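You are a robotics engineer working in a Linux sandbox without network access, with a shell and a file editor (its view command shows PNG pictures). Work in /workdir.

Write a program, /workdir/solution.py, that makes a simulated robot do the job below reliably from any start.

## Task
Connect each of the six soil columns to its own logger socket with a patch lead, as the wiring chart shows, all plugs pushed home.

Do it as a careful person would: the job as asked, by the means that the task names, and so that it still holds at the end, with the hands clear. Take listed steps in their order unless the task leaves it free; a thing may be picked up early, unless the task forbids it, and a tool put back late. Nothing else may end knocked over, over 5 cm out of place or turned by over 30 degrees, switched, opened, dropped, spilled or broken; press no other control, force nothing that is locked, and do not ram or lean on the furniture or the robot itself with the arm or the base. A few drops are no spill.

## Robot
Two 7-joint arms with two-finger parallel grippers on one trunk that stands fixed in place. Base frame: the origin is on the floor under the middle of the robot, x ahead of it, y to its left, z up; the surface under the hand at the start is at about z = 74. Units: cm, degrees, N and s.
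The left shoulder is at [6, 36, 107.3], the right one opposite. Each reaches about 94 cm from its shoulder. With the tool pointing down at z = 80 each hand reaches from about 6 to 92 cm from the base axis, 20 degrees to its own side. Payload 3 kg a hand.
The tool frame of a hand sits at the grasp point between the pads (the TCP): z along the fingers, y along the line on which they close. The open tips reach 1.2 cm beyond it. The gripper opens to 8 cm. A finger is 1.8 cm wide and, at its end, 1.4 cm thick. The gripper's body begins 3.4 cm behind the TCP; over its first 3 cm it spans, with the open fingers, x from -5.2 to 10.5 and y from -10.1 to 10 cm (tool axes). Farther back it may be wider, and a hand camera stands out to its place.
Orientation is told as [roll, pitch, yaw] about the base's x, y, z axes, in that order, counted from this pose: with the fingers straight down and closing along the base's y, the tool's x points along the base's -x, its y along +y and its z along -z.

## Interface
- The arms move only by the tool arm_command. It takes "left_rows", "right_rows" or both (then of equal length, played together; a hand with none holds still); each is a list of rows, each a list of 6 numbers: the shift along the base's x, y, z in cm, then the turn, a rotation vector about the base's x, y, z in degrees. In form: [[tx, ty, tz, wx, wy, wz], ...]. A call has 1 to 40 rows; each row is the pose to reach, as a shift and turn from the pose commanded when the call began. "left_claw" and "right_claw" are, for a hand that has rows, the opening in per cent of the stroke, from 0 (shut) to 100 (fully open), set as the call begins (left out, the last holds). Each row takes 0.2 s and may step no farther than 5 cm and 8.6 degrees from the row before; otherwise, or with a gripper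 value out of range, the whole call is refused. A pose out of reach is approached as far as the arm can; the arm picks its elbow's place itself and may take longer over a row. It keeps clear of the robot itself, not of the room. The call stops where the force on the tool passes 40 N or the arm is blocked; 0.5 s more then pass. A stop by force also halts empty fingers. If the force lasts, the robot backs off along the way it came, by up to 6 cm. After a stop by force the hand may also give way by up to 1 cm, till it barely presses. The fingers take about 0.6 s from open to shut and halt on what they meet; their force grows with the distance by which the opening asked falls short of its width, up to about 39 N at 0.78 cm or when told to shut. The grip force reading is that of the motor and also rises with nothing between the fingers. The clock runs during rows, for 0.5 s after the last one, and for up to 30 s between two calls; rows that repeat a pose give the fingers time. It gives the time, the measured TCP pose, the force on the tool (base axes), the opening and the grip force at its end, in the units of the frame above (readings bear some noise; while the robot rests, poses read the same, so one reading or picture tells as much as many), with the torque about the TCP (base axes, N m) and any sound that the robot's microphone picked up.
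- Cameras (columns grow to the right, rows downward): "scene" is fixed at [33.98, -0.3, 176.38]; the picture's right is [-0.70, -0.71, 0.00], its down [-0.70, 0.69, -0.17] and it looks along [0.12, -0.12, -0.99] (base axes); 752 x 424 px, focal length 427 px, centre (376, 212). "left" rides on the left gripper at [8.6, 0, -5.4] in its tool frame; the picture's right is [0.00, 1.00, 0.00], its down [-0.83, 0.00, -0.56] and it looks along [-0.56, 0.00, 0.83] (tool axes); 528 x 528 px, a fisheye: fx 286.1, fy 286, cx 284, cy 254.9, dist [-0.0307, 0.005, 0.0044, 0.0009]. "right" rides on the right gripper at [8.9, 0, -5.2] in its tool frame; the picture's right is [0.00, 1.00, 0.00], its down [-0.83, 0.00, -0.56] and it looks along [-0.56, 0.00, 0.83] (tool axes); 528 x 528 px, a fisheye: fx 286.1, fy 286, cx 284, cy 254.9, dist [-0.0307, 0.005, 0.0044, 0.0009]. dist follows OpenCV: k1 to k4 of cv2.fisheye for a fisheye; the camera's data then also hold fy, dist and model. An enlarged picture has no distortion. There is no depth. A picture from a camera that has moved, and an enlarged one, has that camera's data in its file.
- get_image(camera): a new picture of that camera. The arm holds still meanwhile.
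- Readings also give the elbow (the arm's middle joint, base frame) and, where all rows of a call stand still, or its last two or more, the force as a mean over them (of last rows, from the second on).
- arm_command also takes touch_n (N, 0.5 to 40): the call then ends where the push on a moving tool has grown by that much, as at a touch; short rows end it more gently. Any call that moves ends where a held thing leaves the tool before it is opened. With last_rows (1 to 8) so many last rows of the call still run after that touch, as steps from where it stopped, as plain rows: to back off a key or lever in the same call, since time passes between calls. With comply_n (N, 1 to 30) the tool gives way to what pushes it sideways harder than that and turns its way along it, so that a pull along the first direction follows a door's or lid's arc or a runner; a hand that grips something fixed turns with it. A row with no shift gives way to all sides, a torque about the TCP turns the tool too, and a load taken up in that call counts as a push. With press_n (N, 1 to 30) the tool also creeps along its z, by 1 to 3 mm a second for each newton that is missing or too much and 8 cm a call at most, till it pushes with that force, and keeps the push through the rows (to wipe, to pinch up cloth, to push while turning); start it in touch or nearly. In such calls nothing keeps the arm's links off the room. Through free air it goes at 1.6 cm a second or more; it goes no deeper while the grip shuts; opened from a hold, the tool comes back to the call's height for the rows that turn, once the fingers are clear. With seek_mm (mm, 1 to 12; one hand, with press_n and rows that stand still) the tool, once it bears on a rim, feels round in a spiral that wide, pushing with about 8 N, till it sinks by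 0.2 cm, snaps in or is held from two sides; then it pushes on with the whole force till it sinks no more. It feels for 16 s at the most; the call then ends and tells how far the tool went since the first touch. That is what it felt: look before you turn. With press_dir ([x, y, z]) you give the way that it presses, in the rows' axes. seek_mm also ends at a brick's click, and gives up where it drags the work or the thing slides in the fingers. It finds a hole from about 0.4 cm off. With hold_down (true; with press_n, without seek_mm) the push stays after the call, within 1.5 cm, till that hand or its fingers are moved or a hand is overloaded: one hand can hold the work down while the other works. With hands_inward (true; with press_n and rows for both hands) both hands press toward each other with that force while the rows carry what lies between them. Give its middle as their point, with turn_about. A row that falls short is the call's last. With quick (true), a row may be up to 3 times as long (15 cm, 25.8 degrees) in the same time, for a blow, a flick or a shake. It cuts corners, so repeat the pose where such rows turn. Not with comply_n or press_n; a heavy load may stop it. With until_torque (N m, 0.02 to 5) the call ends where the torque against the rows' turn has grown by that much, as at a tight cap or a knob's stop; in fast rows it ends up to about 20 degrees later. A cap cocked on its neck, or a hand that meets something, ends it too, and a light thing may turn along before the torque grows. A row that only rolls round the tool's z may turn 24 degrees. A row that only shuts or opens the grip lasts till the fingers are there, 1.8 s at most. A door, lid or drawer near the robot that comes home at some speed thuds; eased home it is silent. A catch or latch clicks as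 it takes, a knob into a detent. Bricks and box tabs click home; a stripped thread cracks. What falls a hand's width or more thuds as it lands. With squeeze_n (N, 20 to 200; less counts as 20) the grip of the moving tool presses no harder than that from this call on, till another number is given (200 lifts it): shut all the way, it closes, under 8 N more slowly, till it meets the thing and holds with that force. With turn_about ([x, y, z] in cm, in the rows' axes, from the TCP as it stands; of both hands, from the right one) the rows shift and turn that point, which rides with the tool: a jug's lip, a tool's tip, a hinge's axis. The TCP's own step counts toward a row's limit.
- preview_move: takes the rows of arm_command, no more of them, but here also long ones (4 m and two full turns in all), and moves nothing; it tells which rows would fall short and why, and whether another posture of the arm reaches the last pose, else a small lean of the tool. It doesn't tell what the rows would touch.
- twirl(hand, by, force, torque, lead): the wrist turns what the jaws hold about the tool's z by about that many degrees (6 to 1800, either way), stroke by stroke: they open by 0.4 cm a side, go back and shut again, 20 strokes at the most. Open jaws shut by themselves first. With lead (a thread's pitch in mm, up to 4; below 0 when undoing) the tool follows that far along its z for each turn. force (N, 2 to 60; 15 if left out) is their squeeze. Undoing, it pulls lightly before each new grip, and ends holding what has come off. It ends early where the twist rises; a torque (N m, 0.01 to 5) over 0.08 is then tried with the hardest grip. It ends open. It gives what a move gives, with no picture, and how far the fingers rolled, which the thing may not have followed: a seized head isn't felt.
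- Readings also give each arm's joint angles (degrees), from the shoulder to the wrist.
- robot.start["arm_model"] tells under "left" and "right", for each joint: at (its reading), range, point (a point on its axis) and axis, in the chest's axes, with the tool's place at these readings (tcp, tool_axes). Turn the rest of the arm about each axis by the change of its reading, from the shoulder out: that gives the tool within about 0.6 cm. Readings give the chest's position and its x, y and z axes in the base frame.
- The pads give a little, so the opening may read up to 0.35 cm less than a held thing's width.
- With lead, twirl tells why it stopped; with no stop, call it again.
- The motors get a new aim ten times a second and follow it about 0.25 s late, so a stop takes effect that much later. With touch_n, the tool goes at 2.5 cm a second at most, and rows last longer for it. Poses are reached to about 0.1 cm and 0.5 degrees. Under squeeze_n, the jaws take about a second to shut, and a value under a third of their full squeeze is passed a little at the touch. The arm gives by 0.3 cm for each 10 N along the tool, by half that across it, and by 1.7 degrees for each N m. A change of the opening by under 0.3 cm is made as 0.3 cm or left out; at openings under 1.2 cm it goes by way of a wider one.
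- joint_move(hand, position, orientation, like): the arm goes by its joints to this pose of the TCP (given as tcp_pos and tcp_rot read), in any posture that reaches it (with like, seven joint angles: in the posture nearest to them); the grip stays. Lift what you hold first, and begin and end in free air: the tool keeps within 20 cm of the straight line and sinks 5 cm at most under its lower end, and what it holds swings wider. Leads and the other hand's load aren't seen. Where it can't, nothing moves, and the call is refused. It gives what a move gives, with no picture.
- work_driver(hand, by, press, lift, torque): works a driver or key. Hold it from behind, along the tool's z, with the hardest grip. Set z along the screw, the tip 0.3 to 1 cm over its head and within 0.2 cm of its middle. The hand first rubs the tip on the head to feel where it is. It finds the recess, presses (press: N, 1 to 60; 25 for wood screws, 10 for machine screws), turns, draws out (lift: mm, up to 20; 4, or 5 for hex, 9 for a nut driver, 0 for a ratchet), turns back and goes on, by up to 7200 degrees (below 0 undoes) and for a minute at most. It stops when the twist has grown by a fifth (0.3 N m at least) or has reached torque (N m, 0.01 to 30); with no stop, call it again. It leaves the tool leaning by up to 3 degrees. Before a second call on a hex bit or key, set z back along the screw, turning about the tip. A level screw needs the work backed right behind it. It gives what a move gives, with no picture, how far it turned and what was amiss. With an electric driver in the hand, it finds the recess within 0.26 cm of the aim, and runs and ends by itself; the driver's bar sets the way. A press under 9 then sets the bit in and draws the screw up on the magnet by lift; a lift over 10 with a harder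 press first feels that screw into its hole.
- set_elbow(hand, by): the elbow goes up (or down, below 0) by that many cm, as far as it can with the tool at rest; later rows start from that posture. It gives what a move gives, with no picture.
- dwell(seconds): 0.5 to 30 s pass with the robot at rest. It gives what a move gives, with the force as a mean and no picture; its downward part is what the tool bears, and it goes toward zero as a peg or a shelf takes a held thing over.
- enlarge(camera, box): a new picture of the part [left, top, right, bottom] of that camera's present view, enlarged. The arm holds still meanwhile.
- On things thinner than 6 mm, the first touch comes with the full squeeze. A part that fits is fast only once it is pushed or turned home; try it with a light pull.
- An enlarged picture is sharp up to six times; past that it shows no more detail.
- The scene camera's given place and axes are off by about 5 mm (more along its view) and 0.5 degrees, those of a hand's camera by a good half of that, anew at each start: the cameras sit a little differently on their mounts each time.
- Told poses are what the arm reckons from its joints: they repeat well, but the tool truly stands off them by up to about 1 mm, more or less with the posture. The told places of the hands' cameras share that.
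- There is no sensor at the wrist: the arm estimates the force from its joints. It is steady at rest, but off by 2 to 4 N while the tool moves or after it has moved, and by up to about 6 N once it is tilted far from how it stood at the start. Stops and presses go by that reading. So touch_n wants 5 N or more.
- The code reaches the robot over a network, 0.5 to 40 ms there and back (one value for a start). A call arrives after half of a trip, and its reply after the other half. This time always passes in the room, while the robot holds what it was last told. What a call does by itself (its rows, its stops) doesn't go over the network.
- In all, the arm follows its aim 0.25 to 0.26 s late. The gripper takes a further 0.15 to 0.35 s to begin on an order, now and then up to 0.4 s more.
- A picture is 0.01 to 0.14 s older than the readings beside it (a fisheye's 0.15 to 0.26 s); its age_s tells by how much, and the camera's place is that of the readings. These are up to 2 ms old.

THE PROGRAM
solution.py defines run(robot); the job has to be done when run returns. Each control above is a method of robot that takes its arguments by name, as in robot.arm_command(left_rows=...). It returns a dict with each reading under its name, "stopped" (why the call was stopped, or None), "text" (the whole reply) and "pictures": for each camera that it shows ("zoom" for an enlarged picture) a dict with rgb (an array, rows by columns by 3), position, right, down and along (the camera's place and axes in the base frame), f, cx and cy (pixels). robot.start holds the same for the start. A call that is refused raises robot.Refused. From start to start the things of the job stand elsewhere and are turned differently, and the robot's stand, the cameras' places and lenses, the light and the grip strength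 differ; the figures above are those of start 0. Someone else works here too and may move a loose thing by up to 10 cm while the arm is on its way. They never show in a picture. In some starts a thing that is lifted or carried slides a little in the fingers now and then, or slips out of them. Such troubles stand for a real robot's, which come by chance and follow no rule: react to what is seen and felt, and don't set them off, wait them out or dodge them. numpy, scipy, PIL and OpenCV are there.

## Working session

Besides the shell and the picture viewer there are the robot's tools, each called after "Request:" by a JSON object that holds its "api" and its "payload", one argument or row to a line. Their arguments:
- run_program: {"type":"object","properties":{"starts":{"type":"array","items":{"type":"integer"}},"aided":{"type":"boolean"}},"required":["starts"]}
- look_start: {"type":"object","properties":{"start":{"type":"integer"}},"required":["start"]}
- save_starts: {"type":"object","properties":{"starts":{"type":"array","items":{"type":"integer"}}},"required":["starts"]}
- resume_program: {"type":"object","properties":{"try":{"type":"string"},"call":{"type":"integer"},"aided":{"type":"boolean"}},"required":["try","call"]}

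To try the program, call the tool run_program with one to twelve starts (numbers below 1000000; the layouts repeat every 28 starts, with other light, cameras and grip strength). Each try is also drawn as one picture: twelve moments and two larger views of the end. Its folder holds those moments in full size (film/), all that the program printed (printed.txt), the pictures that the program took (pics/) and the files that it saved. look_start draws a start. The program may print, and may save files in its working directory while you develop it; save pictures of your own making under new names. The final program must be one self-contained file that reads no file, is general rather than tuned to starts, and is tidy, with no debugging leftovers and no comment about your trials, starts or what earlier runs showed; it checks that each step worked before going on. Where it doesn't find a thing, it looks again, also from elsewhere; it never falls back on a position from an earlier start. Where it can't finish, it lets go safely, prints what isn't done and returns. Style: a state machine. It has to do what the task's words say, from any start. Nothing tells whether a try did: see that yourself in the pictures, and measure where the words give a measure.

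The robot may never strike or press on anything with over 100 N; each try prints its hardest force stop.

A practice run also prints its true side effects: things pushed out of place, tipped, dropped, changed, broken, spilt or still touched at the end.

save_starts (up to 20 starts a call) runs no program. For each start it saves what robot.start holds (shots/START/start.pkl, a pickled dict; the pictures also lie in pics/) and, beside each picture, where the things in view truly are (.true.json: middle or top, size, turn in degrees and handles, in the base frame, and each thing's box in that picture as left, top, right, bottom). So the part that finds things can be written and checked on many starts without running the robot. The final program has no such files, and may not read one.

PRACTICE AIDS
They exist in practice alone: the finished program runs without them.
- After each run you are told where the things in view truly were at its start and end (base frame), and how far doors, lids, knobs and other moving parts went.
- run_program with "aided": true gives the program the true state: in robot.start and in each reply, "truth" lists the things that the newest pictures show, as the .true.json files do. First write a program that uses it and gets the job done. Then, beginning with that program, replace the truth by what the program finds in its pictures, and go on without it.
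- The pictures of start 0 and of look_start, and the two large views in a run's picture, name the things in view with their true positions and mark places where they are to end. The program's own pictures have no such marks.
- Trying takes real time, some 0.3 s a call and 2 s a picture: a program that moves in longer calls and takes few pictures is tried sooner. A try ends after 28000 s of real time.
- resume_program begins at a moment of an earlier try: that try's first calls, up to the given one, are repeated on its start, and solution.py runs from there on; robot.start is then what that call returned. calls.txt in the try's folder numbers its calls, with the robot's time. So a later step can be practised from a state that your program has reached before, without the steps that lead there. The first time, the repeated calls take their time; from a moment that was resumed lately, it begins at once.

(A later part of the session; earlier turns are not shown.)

```bash
cd /workdir && ls -la . src && wc -l src/* && cat src/a_base.py
```

```text
.:
total 248
drwxr-xr-x 10 agent agent  4096 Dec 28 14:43 .
drwxr-xr-x 22 root  root   4096 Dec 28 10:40 ..
-rw-r--r--  1 agent agent   618 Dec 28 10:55 ba0.pkl
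-rw-r--r--  1 agent agent   248 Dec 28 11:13 build.py
-rw-r--r--  1 agent agent  3965 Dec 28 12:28 dev.py
-rw-r--r--  1 agent agent   971 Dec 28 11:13 e1.py
-rw-r--r--  1 agent agent  3044 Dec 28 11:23 e2.py
-rw-r--r--  1 agent agent  1339 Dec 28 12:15 e3.py
-rw-r--r--  1 agent agent   288 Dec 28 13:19 e4.py
-rw-r--r--  1 agent agent  1348 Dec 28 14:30 gf.py
-rw-r--r--  1 agent agent  1168 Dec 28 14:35 lay.py
-rw-r--r--  1 agent agent  1739 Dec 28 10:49 lib0.py
-rw-r--r--  1 agent agent   759 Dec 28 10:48 mont.py
-rw-r--r--  1 agent agent  1566 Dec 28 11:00 mv0.py
-rw-r--r--  1 agent agent   615 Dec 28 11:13 off.py
drwxr-xr-x  2 agent agent  4096 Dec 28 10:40 pics
-rw-r--r--  1 agent agent  1810 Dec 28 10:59 rig.pkl
drwxr-xr-x 32 agent agent  4096 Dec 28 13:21 runs
-rw-r--r--  1 agent agent   249 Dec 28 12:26 sh.py
-rw-r--r--  1 agent agent   462 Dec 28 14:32 sh2.py
drwxr-xr-x 32 agent agent  4096 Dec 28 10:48 shots
-rw-r--r--  1 agent agent 66208 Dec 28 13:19 solution.py
drwxr-xr-x  2 agent agent  4096 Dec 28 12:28 src
drwxr-xr-x  2 agent agent  4096 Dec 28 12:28 src_old1
drwxr-xr-x  2 agent agent  4096 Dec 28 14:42 src_old2
-rw-r--r--  1 agent agent  1173 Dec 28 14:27 st.py
drwxr-xr-x  3 agent agent  4096 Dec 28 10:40 start0
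-rw-r--r--  1 agent agent  1538 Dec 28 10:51 t1.py
-rw-r--r--  1 agent agent  1170 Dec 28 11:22 t10.py
-rw-r--r--  1 agent agent   239 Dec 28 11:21 t11.py
-rw-r--r--  1 agent agent   721 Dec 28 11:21 t12.py
-rw-r--r--  1 agent agent  1030 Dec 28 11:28 t13.py
-rw-r--r--  1 agent agent  1071 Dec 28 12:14 t14.py
-rw-r--r--  1 agent agent  1484 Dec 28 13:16 t15.py
-rw-r--r--  1 agent agent   645 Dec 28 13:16 t16.py
-rw-r--r--  1 agent agent   901 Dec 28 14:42 t17.py
-rw-r--r--  1 agent agent  1032 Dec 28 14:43 t18.py
-rw-r--r--  1 agent agent  2253 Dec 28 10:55 t2.py
-rw-r--r--  1 agent agent  1190 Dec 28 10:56 t3.py
-rw-r--r--  1 agent agent  1820 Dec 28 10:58 t4.py
-rw-r--r--  1 agent agent  1331 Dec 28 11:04 t5.py
-rw-r--r--  1 agent agent  3673 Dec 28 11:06 t6.py
-rw-r--r--  1 agent agent  1345 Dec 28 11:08 t7.py
-rw-r--r--  1 agent agent   705 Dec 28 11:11 t8.py
-rw-r--r--  1 agent agent   848 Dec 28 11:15 t9.py
drwxr-xr-x  2 agent agent  4096 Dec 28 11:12 v

src:
total 80
drwxr-xr-x  2 agent agent  4096 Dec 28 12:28 .
drwxr-xr-x 10 agent agent  4096 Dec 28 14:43 ..
-rw-r--r--  1 agent agent 15604 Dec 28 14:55 a_base.py
-rw-r--r--  1 agent agent  9562 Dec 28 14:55 b_rig.py
-rw-r--r--  1 agent agent 13077 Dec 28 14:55 c_map.py
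-rw-r--r--  1 agent agent 27081 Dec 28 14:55 d_job.py
  336 src/a_base.py
  186 src/b_rig.py
  213 src/c_map.py
  525 src/d_job.py
 1260 total
"""Wire six soil columns to a logger with patch leads, as the wiring chart shows.

Lengths are in cm, angles in degrees. The rig frame has its origin on the bench under the
middle of the logger's face, u into the rig, v to the left and w up.
"""
from collections import Counter, namedtuple
from itertools import product

import cv2
import numpy as np
from scipy import ndimage
from scipy.optimize import least_squares, linear_sum_assignment, minimize
from scipy.sparse.csgraph import dijkstra
from scipy.spatial import cKDTree
from scipy.spatial.transform import Rotation

BENCH_Z = 74.0
UP = np.array([0.0, 0.0, 1.0])

# The rig: logger sockets 1 to 6, then the columns' sockets from left to right.
SOCKET_V = np.array([9.25, 5.55, 1.85, -1.85, -5.55, -9.25, 35.0, 26.5, 18.0, -18.0, -26.5, -35.0])
SOCKET_W = 4.5
LOGGER_SOCKETS, COLUMN_SOCKETS = range(6), range(6, 12)
LOGGER_DEPTH, LOGGER_HALF_WIDTH, LOGGER_HEIGHT = 9.0, 12.0, 9.0
COLUMN_U, COLUMN_RADIUS, COLUMN_HEIGHT, SOIL_HEIGHT = 5.7, 3.3, 16.5, 14.25
SWATCH_U, SWATCH_W, SWATCH_PITCH, CHART_LEAN = 17.7, 10.85, 6.4, 30.0

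# A plug, measured from the middle of its square body.
BODY_HALF_LENGTH, BODY_HALF_WIDTH, PIN_LENGTH, BOOT_LENGTH = 1.3, 0.6, 1.4, 1.0
SEATED_U = -0.97  # where that middle stands when the plug is home
LEAD_LENGTH, LEG_LENGTH = 51.0, 24.0  # a lead is springy and keeps a bend between two straight legs
LEAD_HUES = {"red": 358.0, "orange": 26.0, "yellow": 52.0, "green": 135.0, "blue": 226.0, "purple": 268.0}
GREY_TINT = 0.2 * np.exp(1j * np.radians(215.0))

# The hand.
FINGER_HALF_WIDTH, FINGER_THICKNESS, FINGER_REACH, FULL_GAP = 0.9, 1.4, 1.18, 8.0
SIDE = {"left": 1, "right": -1}
SHOULDER = np.array([6.0, 36.0, 107.3])
WRIST_BACK, WRIST_OFFSET, ARM_LENGTH, OUT_OF_REACH = 20.7, 8.8, 69.5, 200.0
NATURAL_POSTURE = [0.0, 10.0, 0.0, 115.0, 0.0, 65.0, 0.0]
PARK = np.array([40.0, 50.0, 108.0])
CRUISE_Z = BENCH_Z + 18.0
GRIP_TILT, GRIP_BACK = 22.0, 0.95  # so held, a plug goes home before the hand meets the rig
OPEN_GAP = 2.3
RELEASE_HEIGHT = 1.4  # of the fingertips, which then open over whatever lies on the bench
GUARD_N, PUSH_N = 10.0, 29.0

Pose = namedtuple("Pose", "xyz yaw tilt")
Plug = namedtuple("Plug", "xyz yaw score")
Spot = namedtuple("Spot", "xyz yaw length")


class Setback(Exception):
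    """A step did not work out; the job goes on from a fresh look at the bench."""


def heard(reply, sound):
    return any(line.startswith("heard") and sound in line for line in reply["text"].splitlines())


def heading(yaw):
    return np.array([np.cos(np.radians(yaw)), np.sin(np.radians(yaw)), 0.0])


def direction(yaw, pitch):
    return np.cos(np.radians(pitch)) * heading(yaw) + np.sin(np.radians(pitch)) * UP


def bearing(vector):
    return np.degrees(np.arctan2(vector[1], vector[0]))


def wrap(angle):
    return (angle + 180.0) % 360.0 - 180.0


def tool_axes(yaw, tilt, roll=0.0):
    """Tool axes (columns) with the fingers tilted from straight down toward the heading."""
    return Rotation.from_euler("xyz", [roll, -tilt, yaw], degrees=True).as_matrix() * [-1.0, 1.0, -1.0]


def tip_drop(tilt):
    """How far the lowest edge of the fingertips lies under the TCP."""
    return FINGER_REACH * np.cos(np.radians(tilt)) + FINGER_HALF_WIDTH * abs(np.sin(np.radians(tilt)))


class View:
    """A picture with its camera model."""

    def __init__(self, picture, shift=0.0):
        self.rgb = picture["rgb"].astype(np.float32)
        self.position = np.array(picture["position"], float) + shift
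        left, _, right = np.linalg.svd(np.array([picture["right"], picture["down"], picture["along"]], float).T)
        self.axes = left @ right
        self.focal = np.array([picture["f"], picture.get("fy", picture["f"])])
        self.centre = np.array([picture["cx"], picture["cy"]])
        self.dist = np.array(picture["dist"]) if picture.get("model") == "fisheye" else None

    def project(self, points):
        local = (np.asarray(points, float) - self.position) @ self.axes
        if self.dist is None:
            return self.centre + self.focal * local[..., :2] / np.maximum(local[..., 2:], 1e-3)
        radius = np.hypot(local[..., 0], local[..., 1]) + 1e-9
        angle = np.arctan2(radius, local[..., 2])
        bent = angle * np.polyval(np.r_[self.dist[::-1], 1.0], angle ** 2)
        return self.centre + self.focal * local[..., :2] * (bent / radius)[..., None]

    def colours(self, points):
        return sample(self.rgb, self.project(points))


def sample(image, pixels):
    """Interpolated image values at a two-dimensional array of pixel positions; zero outside."""
    pixels = np.clip(pixels, -1e4, 1e4).astype(np.float32)
    return cv2.remap(image, pixels[..., 0], pixels[..., 1], cv2.INTER_LINEAR)


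def grid(origin, row_axis, row_span, column_axis, column_span, cell):
    """Points of a plane patch, as an array of rows by columns."""
    rows = np.arange(row_span[0], row_span[1] + cell / 2, cell)
    columns = np.arange(column_span[0], column_span[1] + cell / 2, cell)
    return origin + rows[:, None, None] * row_axis + columns[None, :, None] * column_axis


class Hand:
    """One arm: moves in terms of position, heading and tilt, and takes calibrated pictures."""

    def __init__(self, robot, name):
        self.robot, self.name, self.side = robot, name, SIDE[name]
        self.shoulder = SHOULDER * [1, self.side, 1]
        self.mount_error = np.zeros(3)
        self.white = None
        self.shut = self.heard_pop = False
        self.yaw = 0.0
        self.read(robot.start)

    def read(self, reply):
        roll, pitch, yaw = reply[self.name + "_tcp_rot"]
        self.xyz = np.array(reply[self.name + "_tcp_pos"], float)
        self.axes = tool_axes(yaw, -pitch, roll)
        self.yaw += wrap(yaw - self.yaw)
        self.tilt = -pitch
        self.gap = reply[self.name + "_finger_gap"]
        self.force = np.array(reply[self.name + "_ft_force"], float)
        self.joints = reply[self.name + "_joint angles"]
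        self.stopped = bool(reply["stopped"])
        self.heard_pop |= heard(reply, "pop")

    @property
    def pose(self):
        return Pose(self.xyz, self.yaw, self.tilt)

    def twist(self, pose):
        """How far the heading of a pose lies from the middle of the wrist's range."""
        return wrap(pose.yaw - bearing(pose.xyz - self.shoulder) + 45.0 * self.side)

    def unwound(self, pose):
        """The same pose with its heading inside the range that the wrist can turn through."""
        middle = bearing(pose.xyz - self.shoulder) - 45.0 * self.side
        return pose._replace(yaw=middle + self.twist(pose))

    def strain(self, *poses):
        """How awkward the worst of these poses is: the arm's extension, plus penalties."""
        def strain_at(pose):
            along = direction(pose.yaw, pose.tilt - 90.0)
            arm = pose.xyz - WRIST_BACK * along - self.shoulder
            extension = np.hypot(arm @ along, np.linalg.norm(arm - (arm @ along) * along) - WRIST_OFFSET)
            twist = self.twist(pose) * self.side
            folded = twist > 0.0 and pose.tilt > 5.0 and np.linalg.norm((pose.xyz - self.shoulder)[:2]) < 46.0
            return max(extension, 50.0) + 0.3 * max(abs(twist) - 110.0, 0.0) + 25.0 * folded + OUT_OF_REACH * (extension > ARM_LENGTH)

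        return max(map(strain_at, poses))

    def rows_to(self, poses):
        return [[*map(float, pose.xyz - self.xyz),
                 *map(float, Rotation.from_matrix(tool_axes(pose.yaw, pose.tilt) @ self.axes.T).as_rotvec(degrees=True))]
                for pose in poses]

    def path(self, waypoints, step, turn):
        poses, last = [], self.pose
        for goal in waypoints:
            angle = np.hypot(goal.yaw - last.yaw, goal.tilt - last.tilt)
            count = int(np.ceil(max(np.linalg.norm(goal.xyz - last.xyz) / step, angle / turn, 1e-6)))
            poses += [Pose(*(a + (b - a) * (k + 1) / count for a, b in zip(last, goal))) for k in range(count)]
            last = goal
        return poses

    def command(self, rows, gap=None, **options):
        options[self.name + "_rows"] = rows
        if gap is not None:
            self.shut = gap == 0.0
            options[self.name + "_claw"] = float(np.clip(100.0 * gap / FULL_GAP, 0.0, 100.0))
        reply = self.robot.arm_command(**options)
        self.read(reply)
        return reply

    def move(self, *waypoints, step=4.0, turn=7.5, gap=None, **options):
        """Pass through the waypoints and come to rest; tell whether the last one was reached."""
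        poses = self.path(waypoints, step, turn)
        poses += poses[-1:] * 2
        while poses:
            count = 1
            while count < min(len(poses), 40) and abs(poses[count].yaw - self.yaw) < 140.0:
                count += 1
            if self.command(self.rows_to(poses[:count]), gap, **options)["stopped"]:
                return False
            if np.linalg.norm(self.xyz - poses[count - 1].xyz) > 0.8:
                return False
            poses = poses[count:]
        return abs(self.yaw - waypoints[-1].yaw) < 3.0

    def go(self, *waypoints, **options):
        if not self.move(*waypoints, **options):
            raise Setback(f"the {self.name} hand did not get to {np.round(waypoints[-1].xyz, 1)}")

    def travel(self, goal, gap=None):
        """Go to a pose with nothing in the hand, by way of a height that clears the columns."""
        height = max(CRUISE_Z, min(self.xyz[2], goal.xyz[2]))
        start, end = (pose._replace(xyz=np.r_[pose.xyz[:2], max(pose.xyz[2], height)]) for pose in (self.pose, goal))
        if np.linalg.norm((goal.xyz - self.xyz)[:2]) < 3.0 and abs(goal.yaw - self.yaw) < 20.0:
            return self.move(goal, gap=gap)
        return self.move(start, end, goal, gap=gap)

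    def straighten(self, pose):
        """Go by the joints to a pose high over the bench, which puts a wandering elbow back."""
        self.read(self.robot.joint_move(hand=self.name, position=pose.xyz.tolist(), like=NATURAL_POSTURE,
                                        orientation=[0.0, -float(pose.tilt), float(wrap(pose.yaw))]))
        self.yaw = wrap(self.yaw)

    def retire(self, pose):
        """Travel to a pose high over the bench and end there in the arm's natural posture."""
        arrived = np.linalg.norm(pose.xyz - self.xyz) < 0.5 and abs(pose.yaw - self.yaw) < 3.0 or self.travel(pose)
        if not arrived and self.stopped:
            raise Setback(f"something holds the {self.name} hand back")
        if not arrived or max(abs(self.joints[2]), abs(self.joints[4])) > 40.0:
            self.straighten(pose)

    def park(self):
        self.retire(Pose(PARK * [1, self.side, 1], 0.0, 0.0))

    def shifted(self, shift):
        return Pose(self.xyz + shift, self.yaw, self.tilt)

    def hover(self, height):
        """Go up or down, as far as nothing resists, till the fingertips are that far over the bench."""
        rise = BENCH_Z + height + tip_drop(self.tilt) - self.xyz[2]
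        if abs(rise) > 0.3:
            self.move(self.shifted(rise * UP), touch_n=GUARD_N)

    def set_gap(self, gap):
        self.command([[0.0] * 6] * 6, gap)

    def look(self, box=None):
        if box is None:
            picture = self.robot.get_image(camera=self.name)["pictures"][self.name]
        else:
            picture = self.robot.enlarge(camera=self.name, box=[int(round(b)) for b in box])["pictures"]["zoom"]
        return View(picture, self.axes @ self.mount_error)

    def pixel_of(self, point):
        """Where a point would show in this hand's plain picture now."""
        start = self.robot.start
        roll, pitch, yaw = start[self.name + "_tcp_rot"]
        local = (point - self.xyz) @ self.axes - self.mount_error
        return View(start["pictures"][self.name]).project(
            start[self.name + "_tcp_pos"] + tool_axes(yaw, -pitch, roll) @ local)

    def look_closely(self, point, half_size):
        """An enlarged picture round a point, half_size pixels of the plain picture to each side."""
        size = self.robot.start["pictures"][self.name]["rgb"].shape[0]
        middle = np.clip(self.pixel_of(point), half_size, size - half_size)
        return self.look(np.r_[middle - half_size, middle + half_size])


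def fit_outline(view, image, outline, start, spread, reaches):
    """Fit a model's outline to the places where the image falls off most steeply outward.

    outline(params) gives points on the model's edges and their outward normals in the picture.
    Returns the parameters and the share of the points that lie on an edge.
    """
    params = np.array(start, float)
    for reach in reaches:
        place, normals = outline(params)
        offsets = np.arange(-reach - 3.0, reach + 3.01, 0.5)
        pixels = view.project(place(params))
        profiles = sample(image, pixels[:, None] + offsets[None, :, None] * normals[:, None])
        fall = -ndimage.gaussian_filter1d(profiles, 2.5, axis=1, order=1, mode="nearest")[:, 6:-6]
        offsets = offsets[6:-6]
        best = np.argmax(fall * (1.0 - 0.3 * (offsets / reach) ** 2), axis=1)
        strength = np.maximum(fall[np.arange(len(best)), best], 0.0)
        weights = np.clip(strength / (0.5 * np.median(strength) + 1e-9), 0.0, 1.0)
        targets = pixels + offsets[best, None] * normals

        def misfit(values):
            return np.sum((view.project(place(values)) - targets) * normals, axis=1)

        params = least_squares(lambda values: np.r_[weights * misfit(values), (values - start) / spread],
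                               params, loss="cauchy", f_scale=max(1.0, reach / 6.0)).x
    return params, float(np.mean((np.abs(misfit(params)) < 2.0) & (weights > 0.5)))


def pad_outline(gap):
    """Points (tool frame) on the edges of the black pads as the hand's camera sees them, and outward steps."""
    points, steps = [], []
    for side in (-1.0, 1.0):
        for first, last, outward in (((0.88, 0.1, 0.87), (0.88, 0.75, 0.87), (0.0, 0.0, 1.0)),
                                     ((-0.88, -0.01, 0.7), (-0.88, -0.01, -0.45), (0.0, -1.0, 0.0)),
                                     ((-0.88, 0.1, -0.6), (-0.88, 0.7, -0.6), (0.0, 0.0, -1.0))):
            edge = (np.linspace(first, last, 12) + [0.0, gap / 2, 0.0]) * [1.0, side, 1.0]
            points.append(edge)
            steps.append(np.tile(np.multiply(outward, [1.0, side, 1.0]), (len(edge), 1)))
    return np.vstack(points), np.vstack(steps)


def measure_mount(hand):
    """Find how far the camera sits off its told place from where it sees the open pads."""
    centre = hand.pixel_of(hand.xyz)
    view = hand.look(np.r_[centre - [160, 100], centre + [160, 80]])
    points, steps = pad_outline(hand.gap)

    def place(error):
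        return hand.xyz + (points - error) @ hand.axes.T

    def outline(error):
        normals = view.project(place(error) + 0.05 * steps @ hand.axes.T) - view.project(place(error))
        return place, normals / np.linalg.norm(normals, axis=1, keepdims=True)

    darkness = -view.rgb.mean(axis=2)
    smooth = cv2.GaussianBlur(np.log(8.0 - darkness), (0, 0), 1.5)
    span = np.arange(-0.9, 0.91, 0.075)
    trials = np.stack(np.meshgrid(span, span, span), axis=-1).reshape(-1, 1, 3)
    pixels, normals = view.project(place(trials)), outline(np.zeros(3))[1]
    contrast = np.clip(sample(smooth, pixels + 3 * normals) - sample(smooth, pixels - 3 * normals), -0.8, 0.8)
    rough = trials[np.argmax(contrast.sum(axis=1)), 0]
    error, share = fit_outline(view, darkness, outline, rough, np.full(3, 1.0), (5.0, 3.0))
    return hand.mount_error + error, share
```

```bash
cd /workdir && cat src/b_rig.py
```

```text
class Rig:
    """Where the logger and the columns stand."""

    def __init__(self, origin, yaw):
        self.origin, self.yaw = np.array(origin, float), yaw
        self.axes = np.column_stack([heading(yaw), heading(yaw + 90.0), UP])
        self.inward, self.leftward = self.axes[:, 0], self.axes[:, 1]

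    def point(self, u, v, w=0.0):
        return self.origin + self.axes @ [u, v, w]

    def local(self, points):
        return (points - self.origin) @ self.axes

    def socket(self, index):
        return self.point(0.0, SOCKET_V[index], SOCKET_W)

    def flat(self, point):
        """A point's place on the bench as the complex number u + iv."""
        return complex(*self.local(point)[:2])

    def seated_plug(self, index, short=0.0):
        return Plug(self.point(SEATED_U - short, SOCKET_V[index], SOCKET_W), self.yaw, 1.0)

    def pose(self, u, v, w, yaw=0.0, tilt=0.0):
        return Pose(self.point(u, v, w), self.yaw + yaw, tilt)


def hand_hull():
    """Points on the outside of the hand (tool frame), fingers left out."""
    def block(xs, ys, zs):
        return np.stack(np.meshgrid(xs, ys, zs), axis=-1).reshape(-1, 3)

    across = np.linspace(-10.2, 10.2, 18)
    turns = np.radians(np.arange(0, 360, 20))
    return np.vstack([block([-2.0, 0.0, 2.0], across, [-3.4]),
                      block([-2.7, 2.7], across, [-6.0]),
                      block([-3.2, 3.2], across, [-9.5]),
                      block([-5.2, -4.0], np.linspace(-2.2, 2.2, 5), [-4.55, -8.8]),
                      block([7.0, 8.8, 10.5], [-1.8, 0.0, 1.8], [-4.5, -8.0]),
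                      np.column_stack([6.0 * np.cos(turns), 6.0 * np.sin(turns), np.full(len(turns), -11.0)])])


HAND_HULL = hand_hull()


def hand_clearance(rig, pose, plugged, gap=3.0):
    """Least distance between the hand at this pose and the rig with its plugged-in plugs."""
    fingers = [(x, y, z) for x in (-FINGER_HALF_WIDTH, FINGER_HALF_WIDTH)
               for thickness, z in ((FINGER_THICKNESS, FINGER_REACH), (2.6, -2.5))
               for y in np.linspace(-1.0, 1.0, 11) * (gap / 2 + thickness)]
    u, v, w = rig.local(pose.xyz + np.vstack([HAND_HULL, fingers]) @ tool_axes(pose.yaw, pose.tilt).T).T

    def to_block(front, middle, half_width, top):
        gaps = np.array([front - u, np.abs(v - middle) - half_width, w - top])
        return np.where(gaps.max(axis=0) > 0, np.linalg.norm(np.maximum(gaps, 0), axis=0), gaps.max(axis=0))

    distances = [to_block(0.0, 0.0, LOGGER_HALF_WIDTH, LOGGER_HEIGHT), to_block(0.0, 0.0, 39.0, 0.4)]
    for middle in SOCKET_V[COLUMN_SOCKETS]:
        distances.append(to_block(0.0, middle, 1.7, SOCKET_W + 1.7))
        distances.append(np.maximum(np.hypot(u - COLUMN_U, v - middle) - COLUMN_RADIUS, w - COLUMN_HEIGHT))
    distances += [to_block(-3.5, SOCKET_V[index], 0.7, SOCKET_W + 0.6) for index in plugged]
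    return float(np.min(distances))


def find_logger(views):
    """Rough place of the rig from the logger's green top, or None."""
    cell = 0.3
    points = grid(np.array([0.0, 0.0, BENCH_Z + LOGGER_HEIGHT]), heading(0), (30, 105), heading(90), (-60, 60), cell)
    green = np.zeros(points.shape[:2], np.float32)
    for view in views:
        hue, saturation, value = cv2.split(cv2.cvtColor(view.colours(points) / 255.0, cv2.COLOR_RGB2HSV))
        green += (hue > 135) & (hue < 195) & (saturation > 0.3) & (value > 0.12)
    offsets = grid(np.zeros(3), heading(0), (-18, 18), heading(90), (-18, 18), cell)
    best_area, best = 60.0, None
    for yaw in np.arange(-30.0, 30.1, 1.5):
        u, v = offsets @ heading(yaw), np.abs(offsets @ heading(yaw + 90.0))
        top = (u > 0) & (u < LOGGER_DEPTH) & (v < LOGGER_HALF_WIDTH)
        rim = (u > -1.5) & (u < LOGGER_DEPTH + 1.5) & (v < LOGGER_HALF_WIDTH + 1.5)
        area = cv2.filter2D(green, -1, (2.0 * top - rim).astype(np.float32)) * cell ** 2
        index = np.unravel_index(np.argmax(area), area.shape)
        if area[index] > best_area:
            best_area, best = area[index], Rig([*points[index][:2], BENCH_Z], yaw)
    return best


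def find_hole(view, rig, place, reach, ring=(0.36, 0.52)):
    """Pixel of a round dark hole in a plain face within reach of the given place, or None."""
    cell = 0.025
    span = (-reach - 0.6, reach + 0.6)
    points = grid(place, UP, span, rig.leftward, span, cell)
    grey = view.colours(points).mean(axis=2)
    if grey.min() <= 0.0:
        return None
    wide = cv2.GaussianBlur(grey, (0, 0), 0.36 / cell)
    dip = (1.0 - cv2.GaussianBlur(grey, (0, 0), 0.12 / cell) / wide) * (np.linalg.norm(points - place, axis=2) < reach)
    index = np.unravel_index(np.argmax(dip), dip.shape)
    radius = np.linalg.norm(points - points[index], axis=2)
    rim = cv2.GaussianBlur(grey, (0, 0), 0.04 / cell)[(radius > ring[0]) & (radius < ring[1])]
    if dip[index] < 0.12 or rim.std() > 0.09 * rim.mean():
        return None
    weights = np.maximum(0.88 * rim.mean() - grey, 0.0) * (radius < ring[0])
    return view.project(np.tensordot(weights, points, 2) / weights.sum())


def fit_rig(views, rough):
    """Exact place of the rig from the socket holes in close views, or None."""
    dips = []
    for view in views:
        grey = view.rgb.mean(axis=2) + 1.0
        dips.append(np.clip(1.0 - cv2.GaussianBlur(grey, (0, 0), 1.5) / cv2.GaussianBlur(grey, (0, 0), 5.0), 0.0, 0.15))
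    span = np.arange(-2.0, 2.01, 0.1)
    shifts = np.stack(np.meshgrid(span, span, [-0.3, 0.0, 0.3]), axis=-1).reshape(-1, 1, 3)
    best_score, rig = -1.0, rough
    for yaw in rough.yaw + np.arange(-4.5, 4.51, 0.25):
        holes = np.array([Rig(rough.origin, yaw).socket(index) for index in range(12)])
        scores = sum(sample(dip, view.project(holes + shifts)).sum(axis=1) for view, dip in zip(views, dips))
        if scores.max() > best_score:
            best_score, rig = scores.max(), Rig(rough.origin + shifts[np.argmax(scores), 0], yaw)
    for reach in (0.7, 0.4):
        found = [(view, index, find_hole(view, rig, rig.socket(index), reach)) for view in views for index in range(12)
                 if np.linalg.norm(rig.socket(index) - view.position) < 33.0]
        found = [item for item in found if item[2] is not None]
        if len(found) < 10:
            return None

        def misfit(params):
            return np.concatenate([view.project(Rig(params[:3], params[3]).socket(index)) - pixel
                                   for view, index, pixel in found])

        params = least_squares(misfit, np.r_[rig.origin, rig.yaw], loss="soft_l1").x
        rig = Rig(params[:3], params[3])
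    return Rig([*params[:2], BENCH_Z], params[3]) if np.percentile(np.abs(misfit(params)), 80) < 3.5 else None


def bench_colour(view, rig):
    """The bench's colour in this picture; colours are judged relative to it."""
    colours = view.colours(grid(rig.origin, rig.inward, (-28, -2), rig.leftward, (-36, 36), 0.5)).reshape(-1, 3)
    return np.median(colours[colours.min(axis=1) > 25.0], axis=0)


def read_swatches(view, rig):
    """Colours of the row of six swatches on the chart, socket 1 first."""
    slope = np.sin(np.radians(CHART_LEAN)) * rig.inward + np.cos(np.radians(CHART_LEAN)) * UP
    pitch, half_width, half_height = 32, 4, 6
    best_score, best = -1.0, None
    for scale in np.arange(0.8, 1.25, 0.015):
        image = view.colours(grid(rig.point(SWATCH_U, 0.0, SWATCH_W), slope, (-10, 10), -rig.leftward, (-40, 40),
                                  scale * SWATCH_PITCH / pitch))
        logs = np.log(image + 10.0)
        size = (2 * half_width + 1, 2 * half_height + 1)
        inside = cv2.blur(logs, size)
        uneven = np.sqrt(np.maximum(cv2.blur(logs ** 2, size) - inside ** 2, 0.0).sum(axis=2))
        beside, below = cv2.blur(logs, (3, size[1])), cv2.blur(logs, (size[0], 2))
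        card = [np.roll(beside, 11, 1), np.roll(beside, -11, 1), np.roll(below, 12, 0), np.roll(below, -12, 0)]
        contrast = np.min([np.linalg.norm(inside - side, axis=2) for side in card], axis=0)
        boxed = np.clip(contrast - uneven - np.linalg.norm(card[0] - card[1], axis=2), 0.0, 0.3)
        boxed = np.sqrt(cv2.blur(boxed, (3, 3)).clip(0.0))
        for rise in np.arange(-4.0, 4.1, 0.5):
            steps = np.round(np.outer(np.arange(6) - 2.5, [rise, pitch])).astype(int)
            score = sum(np.roll(boxed, tuple(-step), (0, 1)) for step in steps)
            if score.max() > best_score:
                rows, columns = ((np.unravel_index(np.argmax(score), score.shape) + steps) % score.shape).T
                best_score, best = score.max(), cv2.blur(image, (5, 7))[rows, columns]
    return best / bench_colour(view, rig)


def soil_colour(view, rig, index):
    top = grid(rig.point(COLUMN_U, SOCKET_V[index], SOIL_HEIGHT), rig.inward, (-1.2, 1.2), rig.leftward, (-1.2, 1.2), 0.2)
    return np.median(view.colours(top), axis=(0, 1)) / bench_colour(view, rig)


def match_soils(soils, swatches):
    """The swatch for each soil, the worst colour misfit and the margin over the next best pairing."""
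    def features(colours):
        logs = np.log(np.asarray(colours) + 0.03)
        logs -= logs.mean(axis=0)
        return logs - 0.6 * logs.mean(axis=1, keepdims=True)

    cost = np.sum((features(soils)[:, None] - features(swatches)[None]) ** 2, axis=2)
    order = linear_sum_assignment(cost)[1]
    margin = min(cost[a, order[b]] + cost[b, order[a]] - cost[a, order[a]] - cost[b, order[b]]
                 for a in range(6) for b in range(a))
    return tuple(map(int, order)), float(cost[range(6), order].max()), float(margin)
```

```bash
cd /workdir && cat src/c_map.py
```

```text
def lead_masks(relative, blur):
    """For each lead, the pixels of its colour in an image given relative to the bench's colour.

    Tints between the bench's beige and plain grey count as no colour; glare and blur only add those.
    A blurred edge, up to blur pixels wide, is cut at half its height.
    """
    hue, saturation, value = cv2.split(cv2.cvtColor(relative.astype(np.float32), cv2.COLOR_RGB2HSV))
    tint = saturation * np.exp(1j * np.radians(hue))
    vividness = np.abs(tint - GREY_TINT * np.clip((tint / GREY_TINT).real, -0.3, 1.3))
    gaps = np.abs(wrap(np.angle(tint - GREY_TINT / 2, deg=True)[..., None] - np.array(list(LEAD_HUES.values()))))
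    chroma = (vividness * value).astype(np.float32)
    least = np.maximum(0.05, 0.45 * cv2.dilate(chroma, np.ones((2 * blur + 1,) * 2)))
    coloured = (vividness > 0.13) & (chroma > least) & (gaps.min(axis=-1) < 35.0)
    return {colour: coloured & (gaps.argmin(axis=-1) == k) for k, colour in enumerate(LEAD_HUES)}


def snagged_finger(hand, held=None):
    """The side, along the tool's y, of a finger that has a cable on the ledge over its pad; or 0."""
    view = hand.look()
    relative = cv2.GaussianBlur(view.rgb, (0, 0), 1.0) / hand.white
    for side in (-1, 1):
        ledge = grid(hand.xyz + hand.axes @ [0.0, side * hand.gap / 2, -0.6], hand.axes[:, 0], (-0.6, 0.6),
                     side * hand.axes[:, 1], (0.15, 1.3), 0.05)
        masks = lead_masks(sample(relative, view.project(ledge)), 0)
        if any(mask.mean() > 0.12 for colour, mask in masks.items() if colour != held):
            return side
    return 0


class BenchMap:
    """A picture laid flat on the bench in front of the rig, sorted into leads and bare bench."""

    def __init__(self, view, rig, white, u_span, v_span, cell, height=BODY_HALF_WIDTH):
        self.view, self.rig, self.cell = view, rig, cell
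        self.corner = np.array([u_span[0], v_span[0]])
        self.points = grid(rig.point(0, 0, height), rig.inward, u_span, rig.leftward, v_span, cell)
        relative = cv2.GaussianBlur(view.colours(self.points), (0, 0), 0.04 / cell) / white
        value = relative.max(axis=2)
        self.seen = ndimage.binary_erosion(value > 0.02, iterations=2, border_value=1)
        small = cv2.resize(value, None, fx=cell / 0.4, fy=cell / 0.4, interpolation=cv2.INTER_AREA)
        level = cv2.resize(ndimage.median_filter(small, 13), value.shape[::-1])
        wide = cv2.getStructuringElement(cv2.MORPH_ELLIPSE, (int(2.8 / cell),) * 2)
        self.leads = {colour: mask & self.seen & (cv2.dilate(cv2.erode(mask.astype(np.uint8), wide), wide, iterations=2) == 0)
                      for colour, mask in lead_masks(relative, round(0.3 / cell)).items()}
        self.coloured = np.any(list(self.leads.values()), axis=0)
        self.dark = self.seen & (value < 0.4 * level) & (value - relative.min(axis=2) < 0.12)
        self.coloured &= ~self.dark
        self.bodies = ndimage.binary_opening(self.coloured, np.ones((round(0.8 / cell),) * 2))

    def cell_of(self, points):
        """Map positions (column, row) at which the camera shows these points."""
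        camera = self.view.position
        share = (self.points[0, 0, 2] - camera[2]) / (points[..., 2:] - camera[2])
        return ((self.rig.local(camera + share * (points - camera))[..., :2] - self.corner) / self.cell)[..., ::-1]

    def stamp(self, image, points, value, origin=0.0):
        """Fill the outline of a convex thing as it shows in the map."""
        corners = np.round((self.cell_of(points) - origin) * 16).astype(np.int32)
        cv2.fillConvexPoly(image, cv2.convexHull(corners), value, shift=4)

    def plugs(self, colour, least_score=0.3):
        """The plugs of this colour that lie in the map, best match first."""
        own = self.leads[colour] & ~self.dark
        depth = ndimage.distance_transform_edt(cv2.morphologyEx(own.astype(np.uint8), cv2.MORPH_CLOSE, np.ones((3, 3))))
        hidden = ndimage.binary_dilation(self.others(colour), iterations=round(0.15 / self.cell)) & ~own
        found = []
        for _ in range(8):
            index = np.unravel_index(np.argmax(depth), depth.shape)
            if depth[index] * self.cell < 0.33:
                break
            depth[np.linalg.norm(self.points - self.points[index], axis=2) < 1.6] = 0.0
            found.append(self.match_plug(own, hidden, index))
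        best = []
        for plug in sorted(found, key=lambda plug: -plug.score):
            if plug.score > least_score and all(np.linalg.norm(plug.xyz - other.xyz) > 1.1 for other in best):
                best.append(plug)
        return best

    def match_plug(self, own, hidden, index):
        """The best fit of a plug's body and dark boot near a cell; other leads may hide parts of it."""
        half, slack = int(2.9 / self.cell), int(1.3 / self.cell)
        size = half + slack
        layers = [np.where(own, 1.0, np.where(hidden, 0.5, -1.0)),
                  np.where(self.dark, 1.0, np.where(hidden, 0.4, -0.5)),
                  own * 1.0]
        layers = [np.pad(layer, size)[index[0]:index[0] + 2 * size + 1, index[1]:index[1] + 2 * size + 1]
                  .astype(np.float32) for layer in layers]
        middle, origin = self.points[index], np.array(index[::-1]) - half

        def trial(yaw):
            body, boot, halo = np.zeros((3, 2 * half + 1, 2 * half + 1), np.float32)
            self.stamp(halo, box_corners(middle, yaw, (-1.7, 1.8), 1.05, 0.6), 1.0, origin)
            self.stamp(boot, box_corners(middle, yaw, (-2.2, -1.35), 0.22, 0.22), 1.0, origin)
            self.stamp(body, box_corners(middle, yaw, (-1.28, 1.28), 0.56, 0.56), 1.0, origin)
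            body, boot, halo = body * (1 - boot), boot * (1 - body), halo * (1 - body) * (1 - boot)
            scores = sum(weight * cv2.matchTemplate(layer, kernel, cv2.TM_CCORR) / max(kernel.sum(), 1.0)
                         for weight, layer, kernel in zip((0.75, 0.25, -0.5), layers, (body, boot, halo)))
            row, column = np.unravel_index(np.argmax(scores), scores.shape)
            shift = ((row - slack) * self.rig.inward + (column - slack) * self.rig.leftward) * self.cell
            return Plug(middle + shift, wrap(yaw), float(scores[row, column]))

        rough = max(map(trial, np.arange(0.0, 360.0, 10.0)), key=lambda plug: plug.score)
        return max(map(trial, rough.yaw + np.arange(-8.0, 8.1, 1.0)), key=lambda plug: plug.score)

    def patch(self, middle, yaw, along, half_width, half_height=0.0):
        """The cells in which a box shows."""
        image = np.zeros(self.seen.shape, np.uint8)
        self.stamp(image, box_corners(middle, yaw, along, half_width, half_height), 1)
        return image > 0

    def area(self, mask):
        return np.count_nonzero(mask) * self.cell ** 2

    def others(self, colour):
        """The cells that show other leads, less thin fringes of mixed colour."""
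        kernel = np.ones((round(0.25 / self.cell),) * 2)
        return ndimage.binary_opening(self.coloured & ~self.leads[colour], kernel)

    def clearance(self, mask, places):
        """Distance from places (u + iv) to the nearest cell of a mask or the end of the map."""
        distances = ndimage.distance_transform_edt(np.pad(self.seen & ~mask, 1)) * self.cell
        cells = (places - complex(*self.corner)) / self.cell
        return ndimage.map_coordinates(distances, [cells.real + 1.0, cells.imag + 1.0], order=1)

    def trace(self, colour, plug):
        """Follow a lead's cable from one of its plugs, also under other leads, as far as it shows.

        Each spot gives the heading back toward the plug and the length from the plug's middle.
        """
        own = self.leads[colour] & ~self.dark
        depth = ndimage.distance_transform_edt(own) * self.cell
        support = np.where(own, np.minimum(1.3 + 3.0 * depth, 1.9), 0.8 * (self.coloured | self.dark)).astype(np.float32)
        first, step, turns = BODY_HALF_LENGTH + BOOT_LENGTH, 0.6, np.radians(np.arange(-21.0, 21.1, 7.0))
        column, row = self.cell_of(plug.xyz - first * heading(plug.yaw))
        ways = -np.exp(1j * np.radians(plug.yaw - self.rig.yaw + np.repeat([-15.0, 0.0, 15.0], 5)))
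        paths = (row + 1j * column + 1j * ways * np.tile(np.linspace(-0.4, 0.4, 5), 3) / self.cell)[:, None]
        scores, best_score, best = np.zeros(len(ways)), 1.0, None
        for _ in range(round((LEAD_LENGTH - 2.0 * first) / step)):
            ways = np.outer(ways, np.exp(1j * turns))
            ends = paths[:, -1:] + ways * step / self.cell
            scores = scores[:, None] + sample(support, np.stack([ends.imag, ends.real], axis=-1)) - 0.9 - 2.5 * turns ** 2
            ways, ends, scores = ways.ravel(), ends.ravel(), scores.ravel()
            order = np.argsort(-scores)
            states = np.round(ends * self.cell / 0.15) + 1e4 * np.round(np.angle(ways) / 0.15)
            keep = order[np.sort(np.unique(states[order], return_index=True)[1])[:300]]
            paths, ways, scores = np.column_stack([paths[keep // len(turns)], ends[keep]]), ways[keep], scores[keep]
            if scores[0] > best_score:
                best_score, best = scores[0], paths[0]
        if best is None:
            return []
        points = self.points[0, 0] + self.cell * (np.outer(best.real, self.rig.inward) + np.outer(best.imag, self.rig.leftward))
        tangents = ndimage.gaussian_filter1d(points, 1.0, axis=0, order=1, mode="nearest")
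        return [Spot(point, bearing(-tangent), first + step * k) for k, (point, tangent) in enumerate(zip(points, tangents))]

    def clutter(self, spots):
        """For each spot of a cable, the offsets of the nearby cells that show anything but this stretch of it."""
        things = self.points[self.coloured | self.dark]
        tree, line = cKDTree(things), np.array([spot.xyz for spot in spots])
        for k, spot in enumerate(spots):
            near = things[tree.query_ball_point(spot.xyz, 3.4)]
            yield near[np.linalg.norm(near[:, None] - line[max(k - 4, 0):k + 5], axis=2).min(axis=1) > 0.55] - spot.xyz


def box_corners(middle, yaw, along, half_width, half_height):
    return np.array([middle + a * heading(yaw) + b * heading(yaw + 90.0) + c * UP
                     for a in along for b in (-half_width, half_width) for c in (-half_height, half_height)])


def ring(middle, axis, radius):
    side = np.cross(UP, axis)
    side /= np.linalg.norm(side)
    turns = np.radians(np.arange(0, 360, 30))[:, None]
    return middle + radius * (np.cos(turns) * side + np.sin(turns) * np.cross(axis, side))


def fit_plug(view, white, colour, middle, yaw):
    """Shift along, rise and pitch of a plug seen from behind, against its expected middle, and the match."""
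    relative = cv2.GaussianBlur(cv2.resize(view.rgb, None, fx=0.5, fy=0.5, interpolation=cv2.INTER_AREA), (0, 0), 1.0) / white
    own, brightness, side = lead_masks(relative, 0)[colour], relative.max(axis=2), heading(yaw + 90.0)
    slack = np.array([0.8, 0.9, 30.0])
    left, right = np.sort(view.project(middle + np.outer([-0.75, 0.75], side))[:, 0] / 2).astype(int)
    edged = own[:, max(left, 0):right].sum(axis=1, keepdims=True) >= 2
    on_body = np.where(own, 1.0, np.where(brightness < 0.2, 0.0, -1.0))
    on_top = np.where(edged, 0.7, -0.7) * np.ones(own.shape)  # glare whitens the top face but not its edges
    on_boot = np.where(~own & (brightness < 0.45), 1.0, -1.0)

    def match(params):
        centre, axis = middle + params[0] * heading(yaw) + params[1] * UP, direction(yaw, params[2])
        body = np.array([centre + 1.25 * a * axis + 0.57 * (b * side + c * np.cross(axis, side))
                         for c in (-1, 1) for a in (-1, 1) for b in (-1, 1)])
        tail = centre - (BODY_HALF_LENGTH + BOOT_LENGTH) * axis
        boot = np.vstack([ring(centre - BODY_HALF_LENGTH * axis, axis, 0.42), ring(tail, axis, 0.28)])
        cable = np.vstack([ring(tail, axis, 0.2), ring(tail - 2.0 * axis, axis, 0.2)])
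        parts = ((body[4:], on_top), (body[[0, 1, 4, 5]], on_body), (boot, on_boot), (cable, 0.3 * on_body))
        drawn = np.zeros(own.shape, np.uint8)
        for label, (points, _) in enumerate(parts, 1):
            corners = np.round((view.project(points) - 0.5) * 8).astype(np.int32)
            cv2.fillConvexPoly(drawn, cv2.convexHull(corners), label, shift=4)
        return sum(gain[drawn == label].sum() for label, (_, gain) in enumerate(parts, 1)), np.count_nonzero(drawn) + 1.0

    def merit(params):
        return match(params)[0] / nominal_area - 0.03 * np.sum((params / slack) ** 2)

    nominal_area = match(np.zeros(3))[1]
    trials = np.stack(np.meshgrid([0.0], np.linspace(-1, 1, 13), np.linspace(-1, 1, 11)), axis=-1).reshape(-1, 3) * slack
    best = max(trials, key=merit)
    for size in (0.25, 0.1):
        best = minimize(lambda params: -merit(params), best, method="Nelder-Mead",
                        options={"initial_simplex": best + np.vstack([np.zeros(3), np.diag(slack) * size]), "maxfev": 120}).x
    gain, area = match(best)
    return best, gain / area
```

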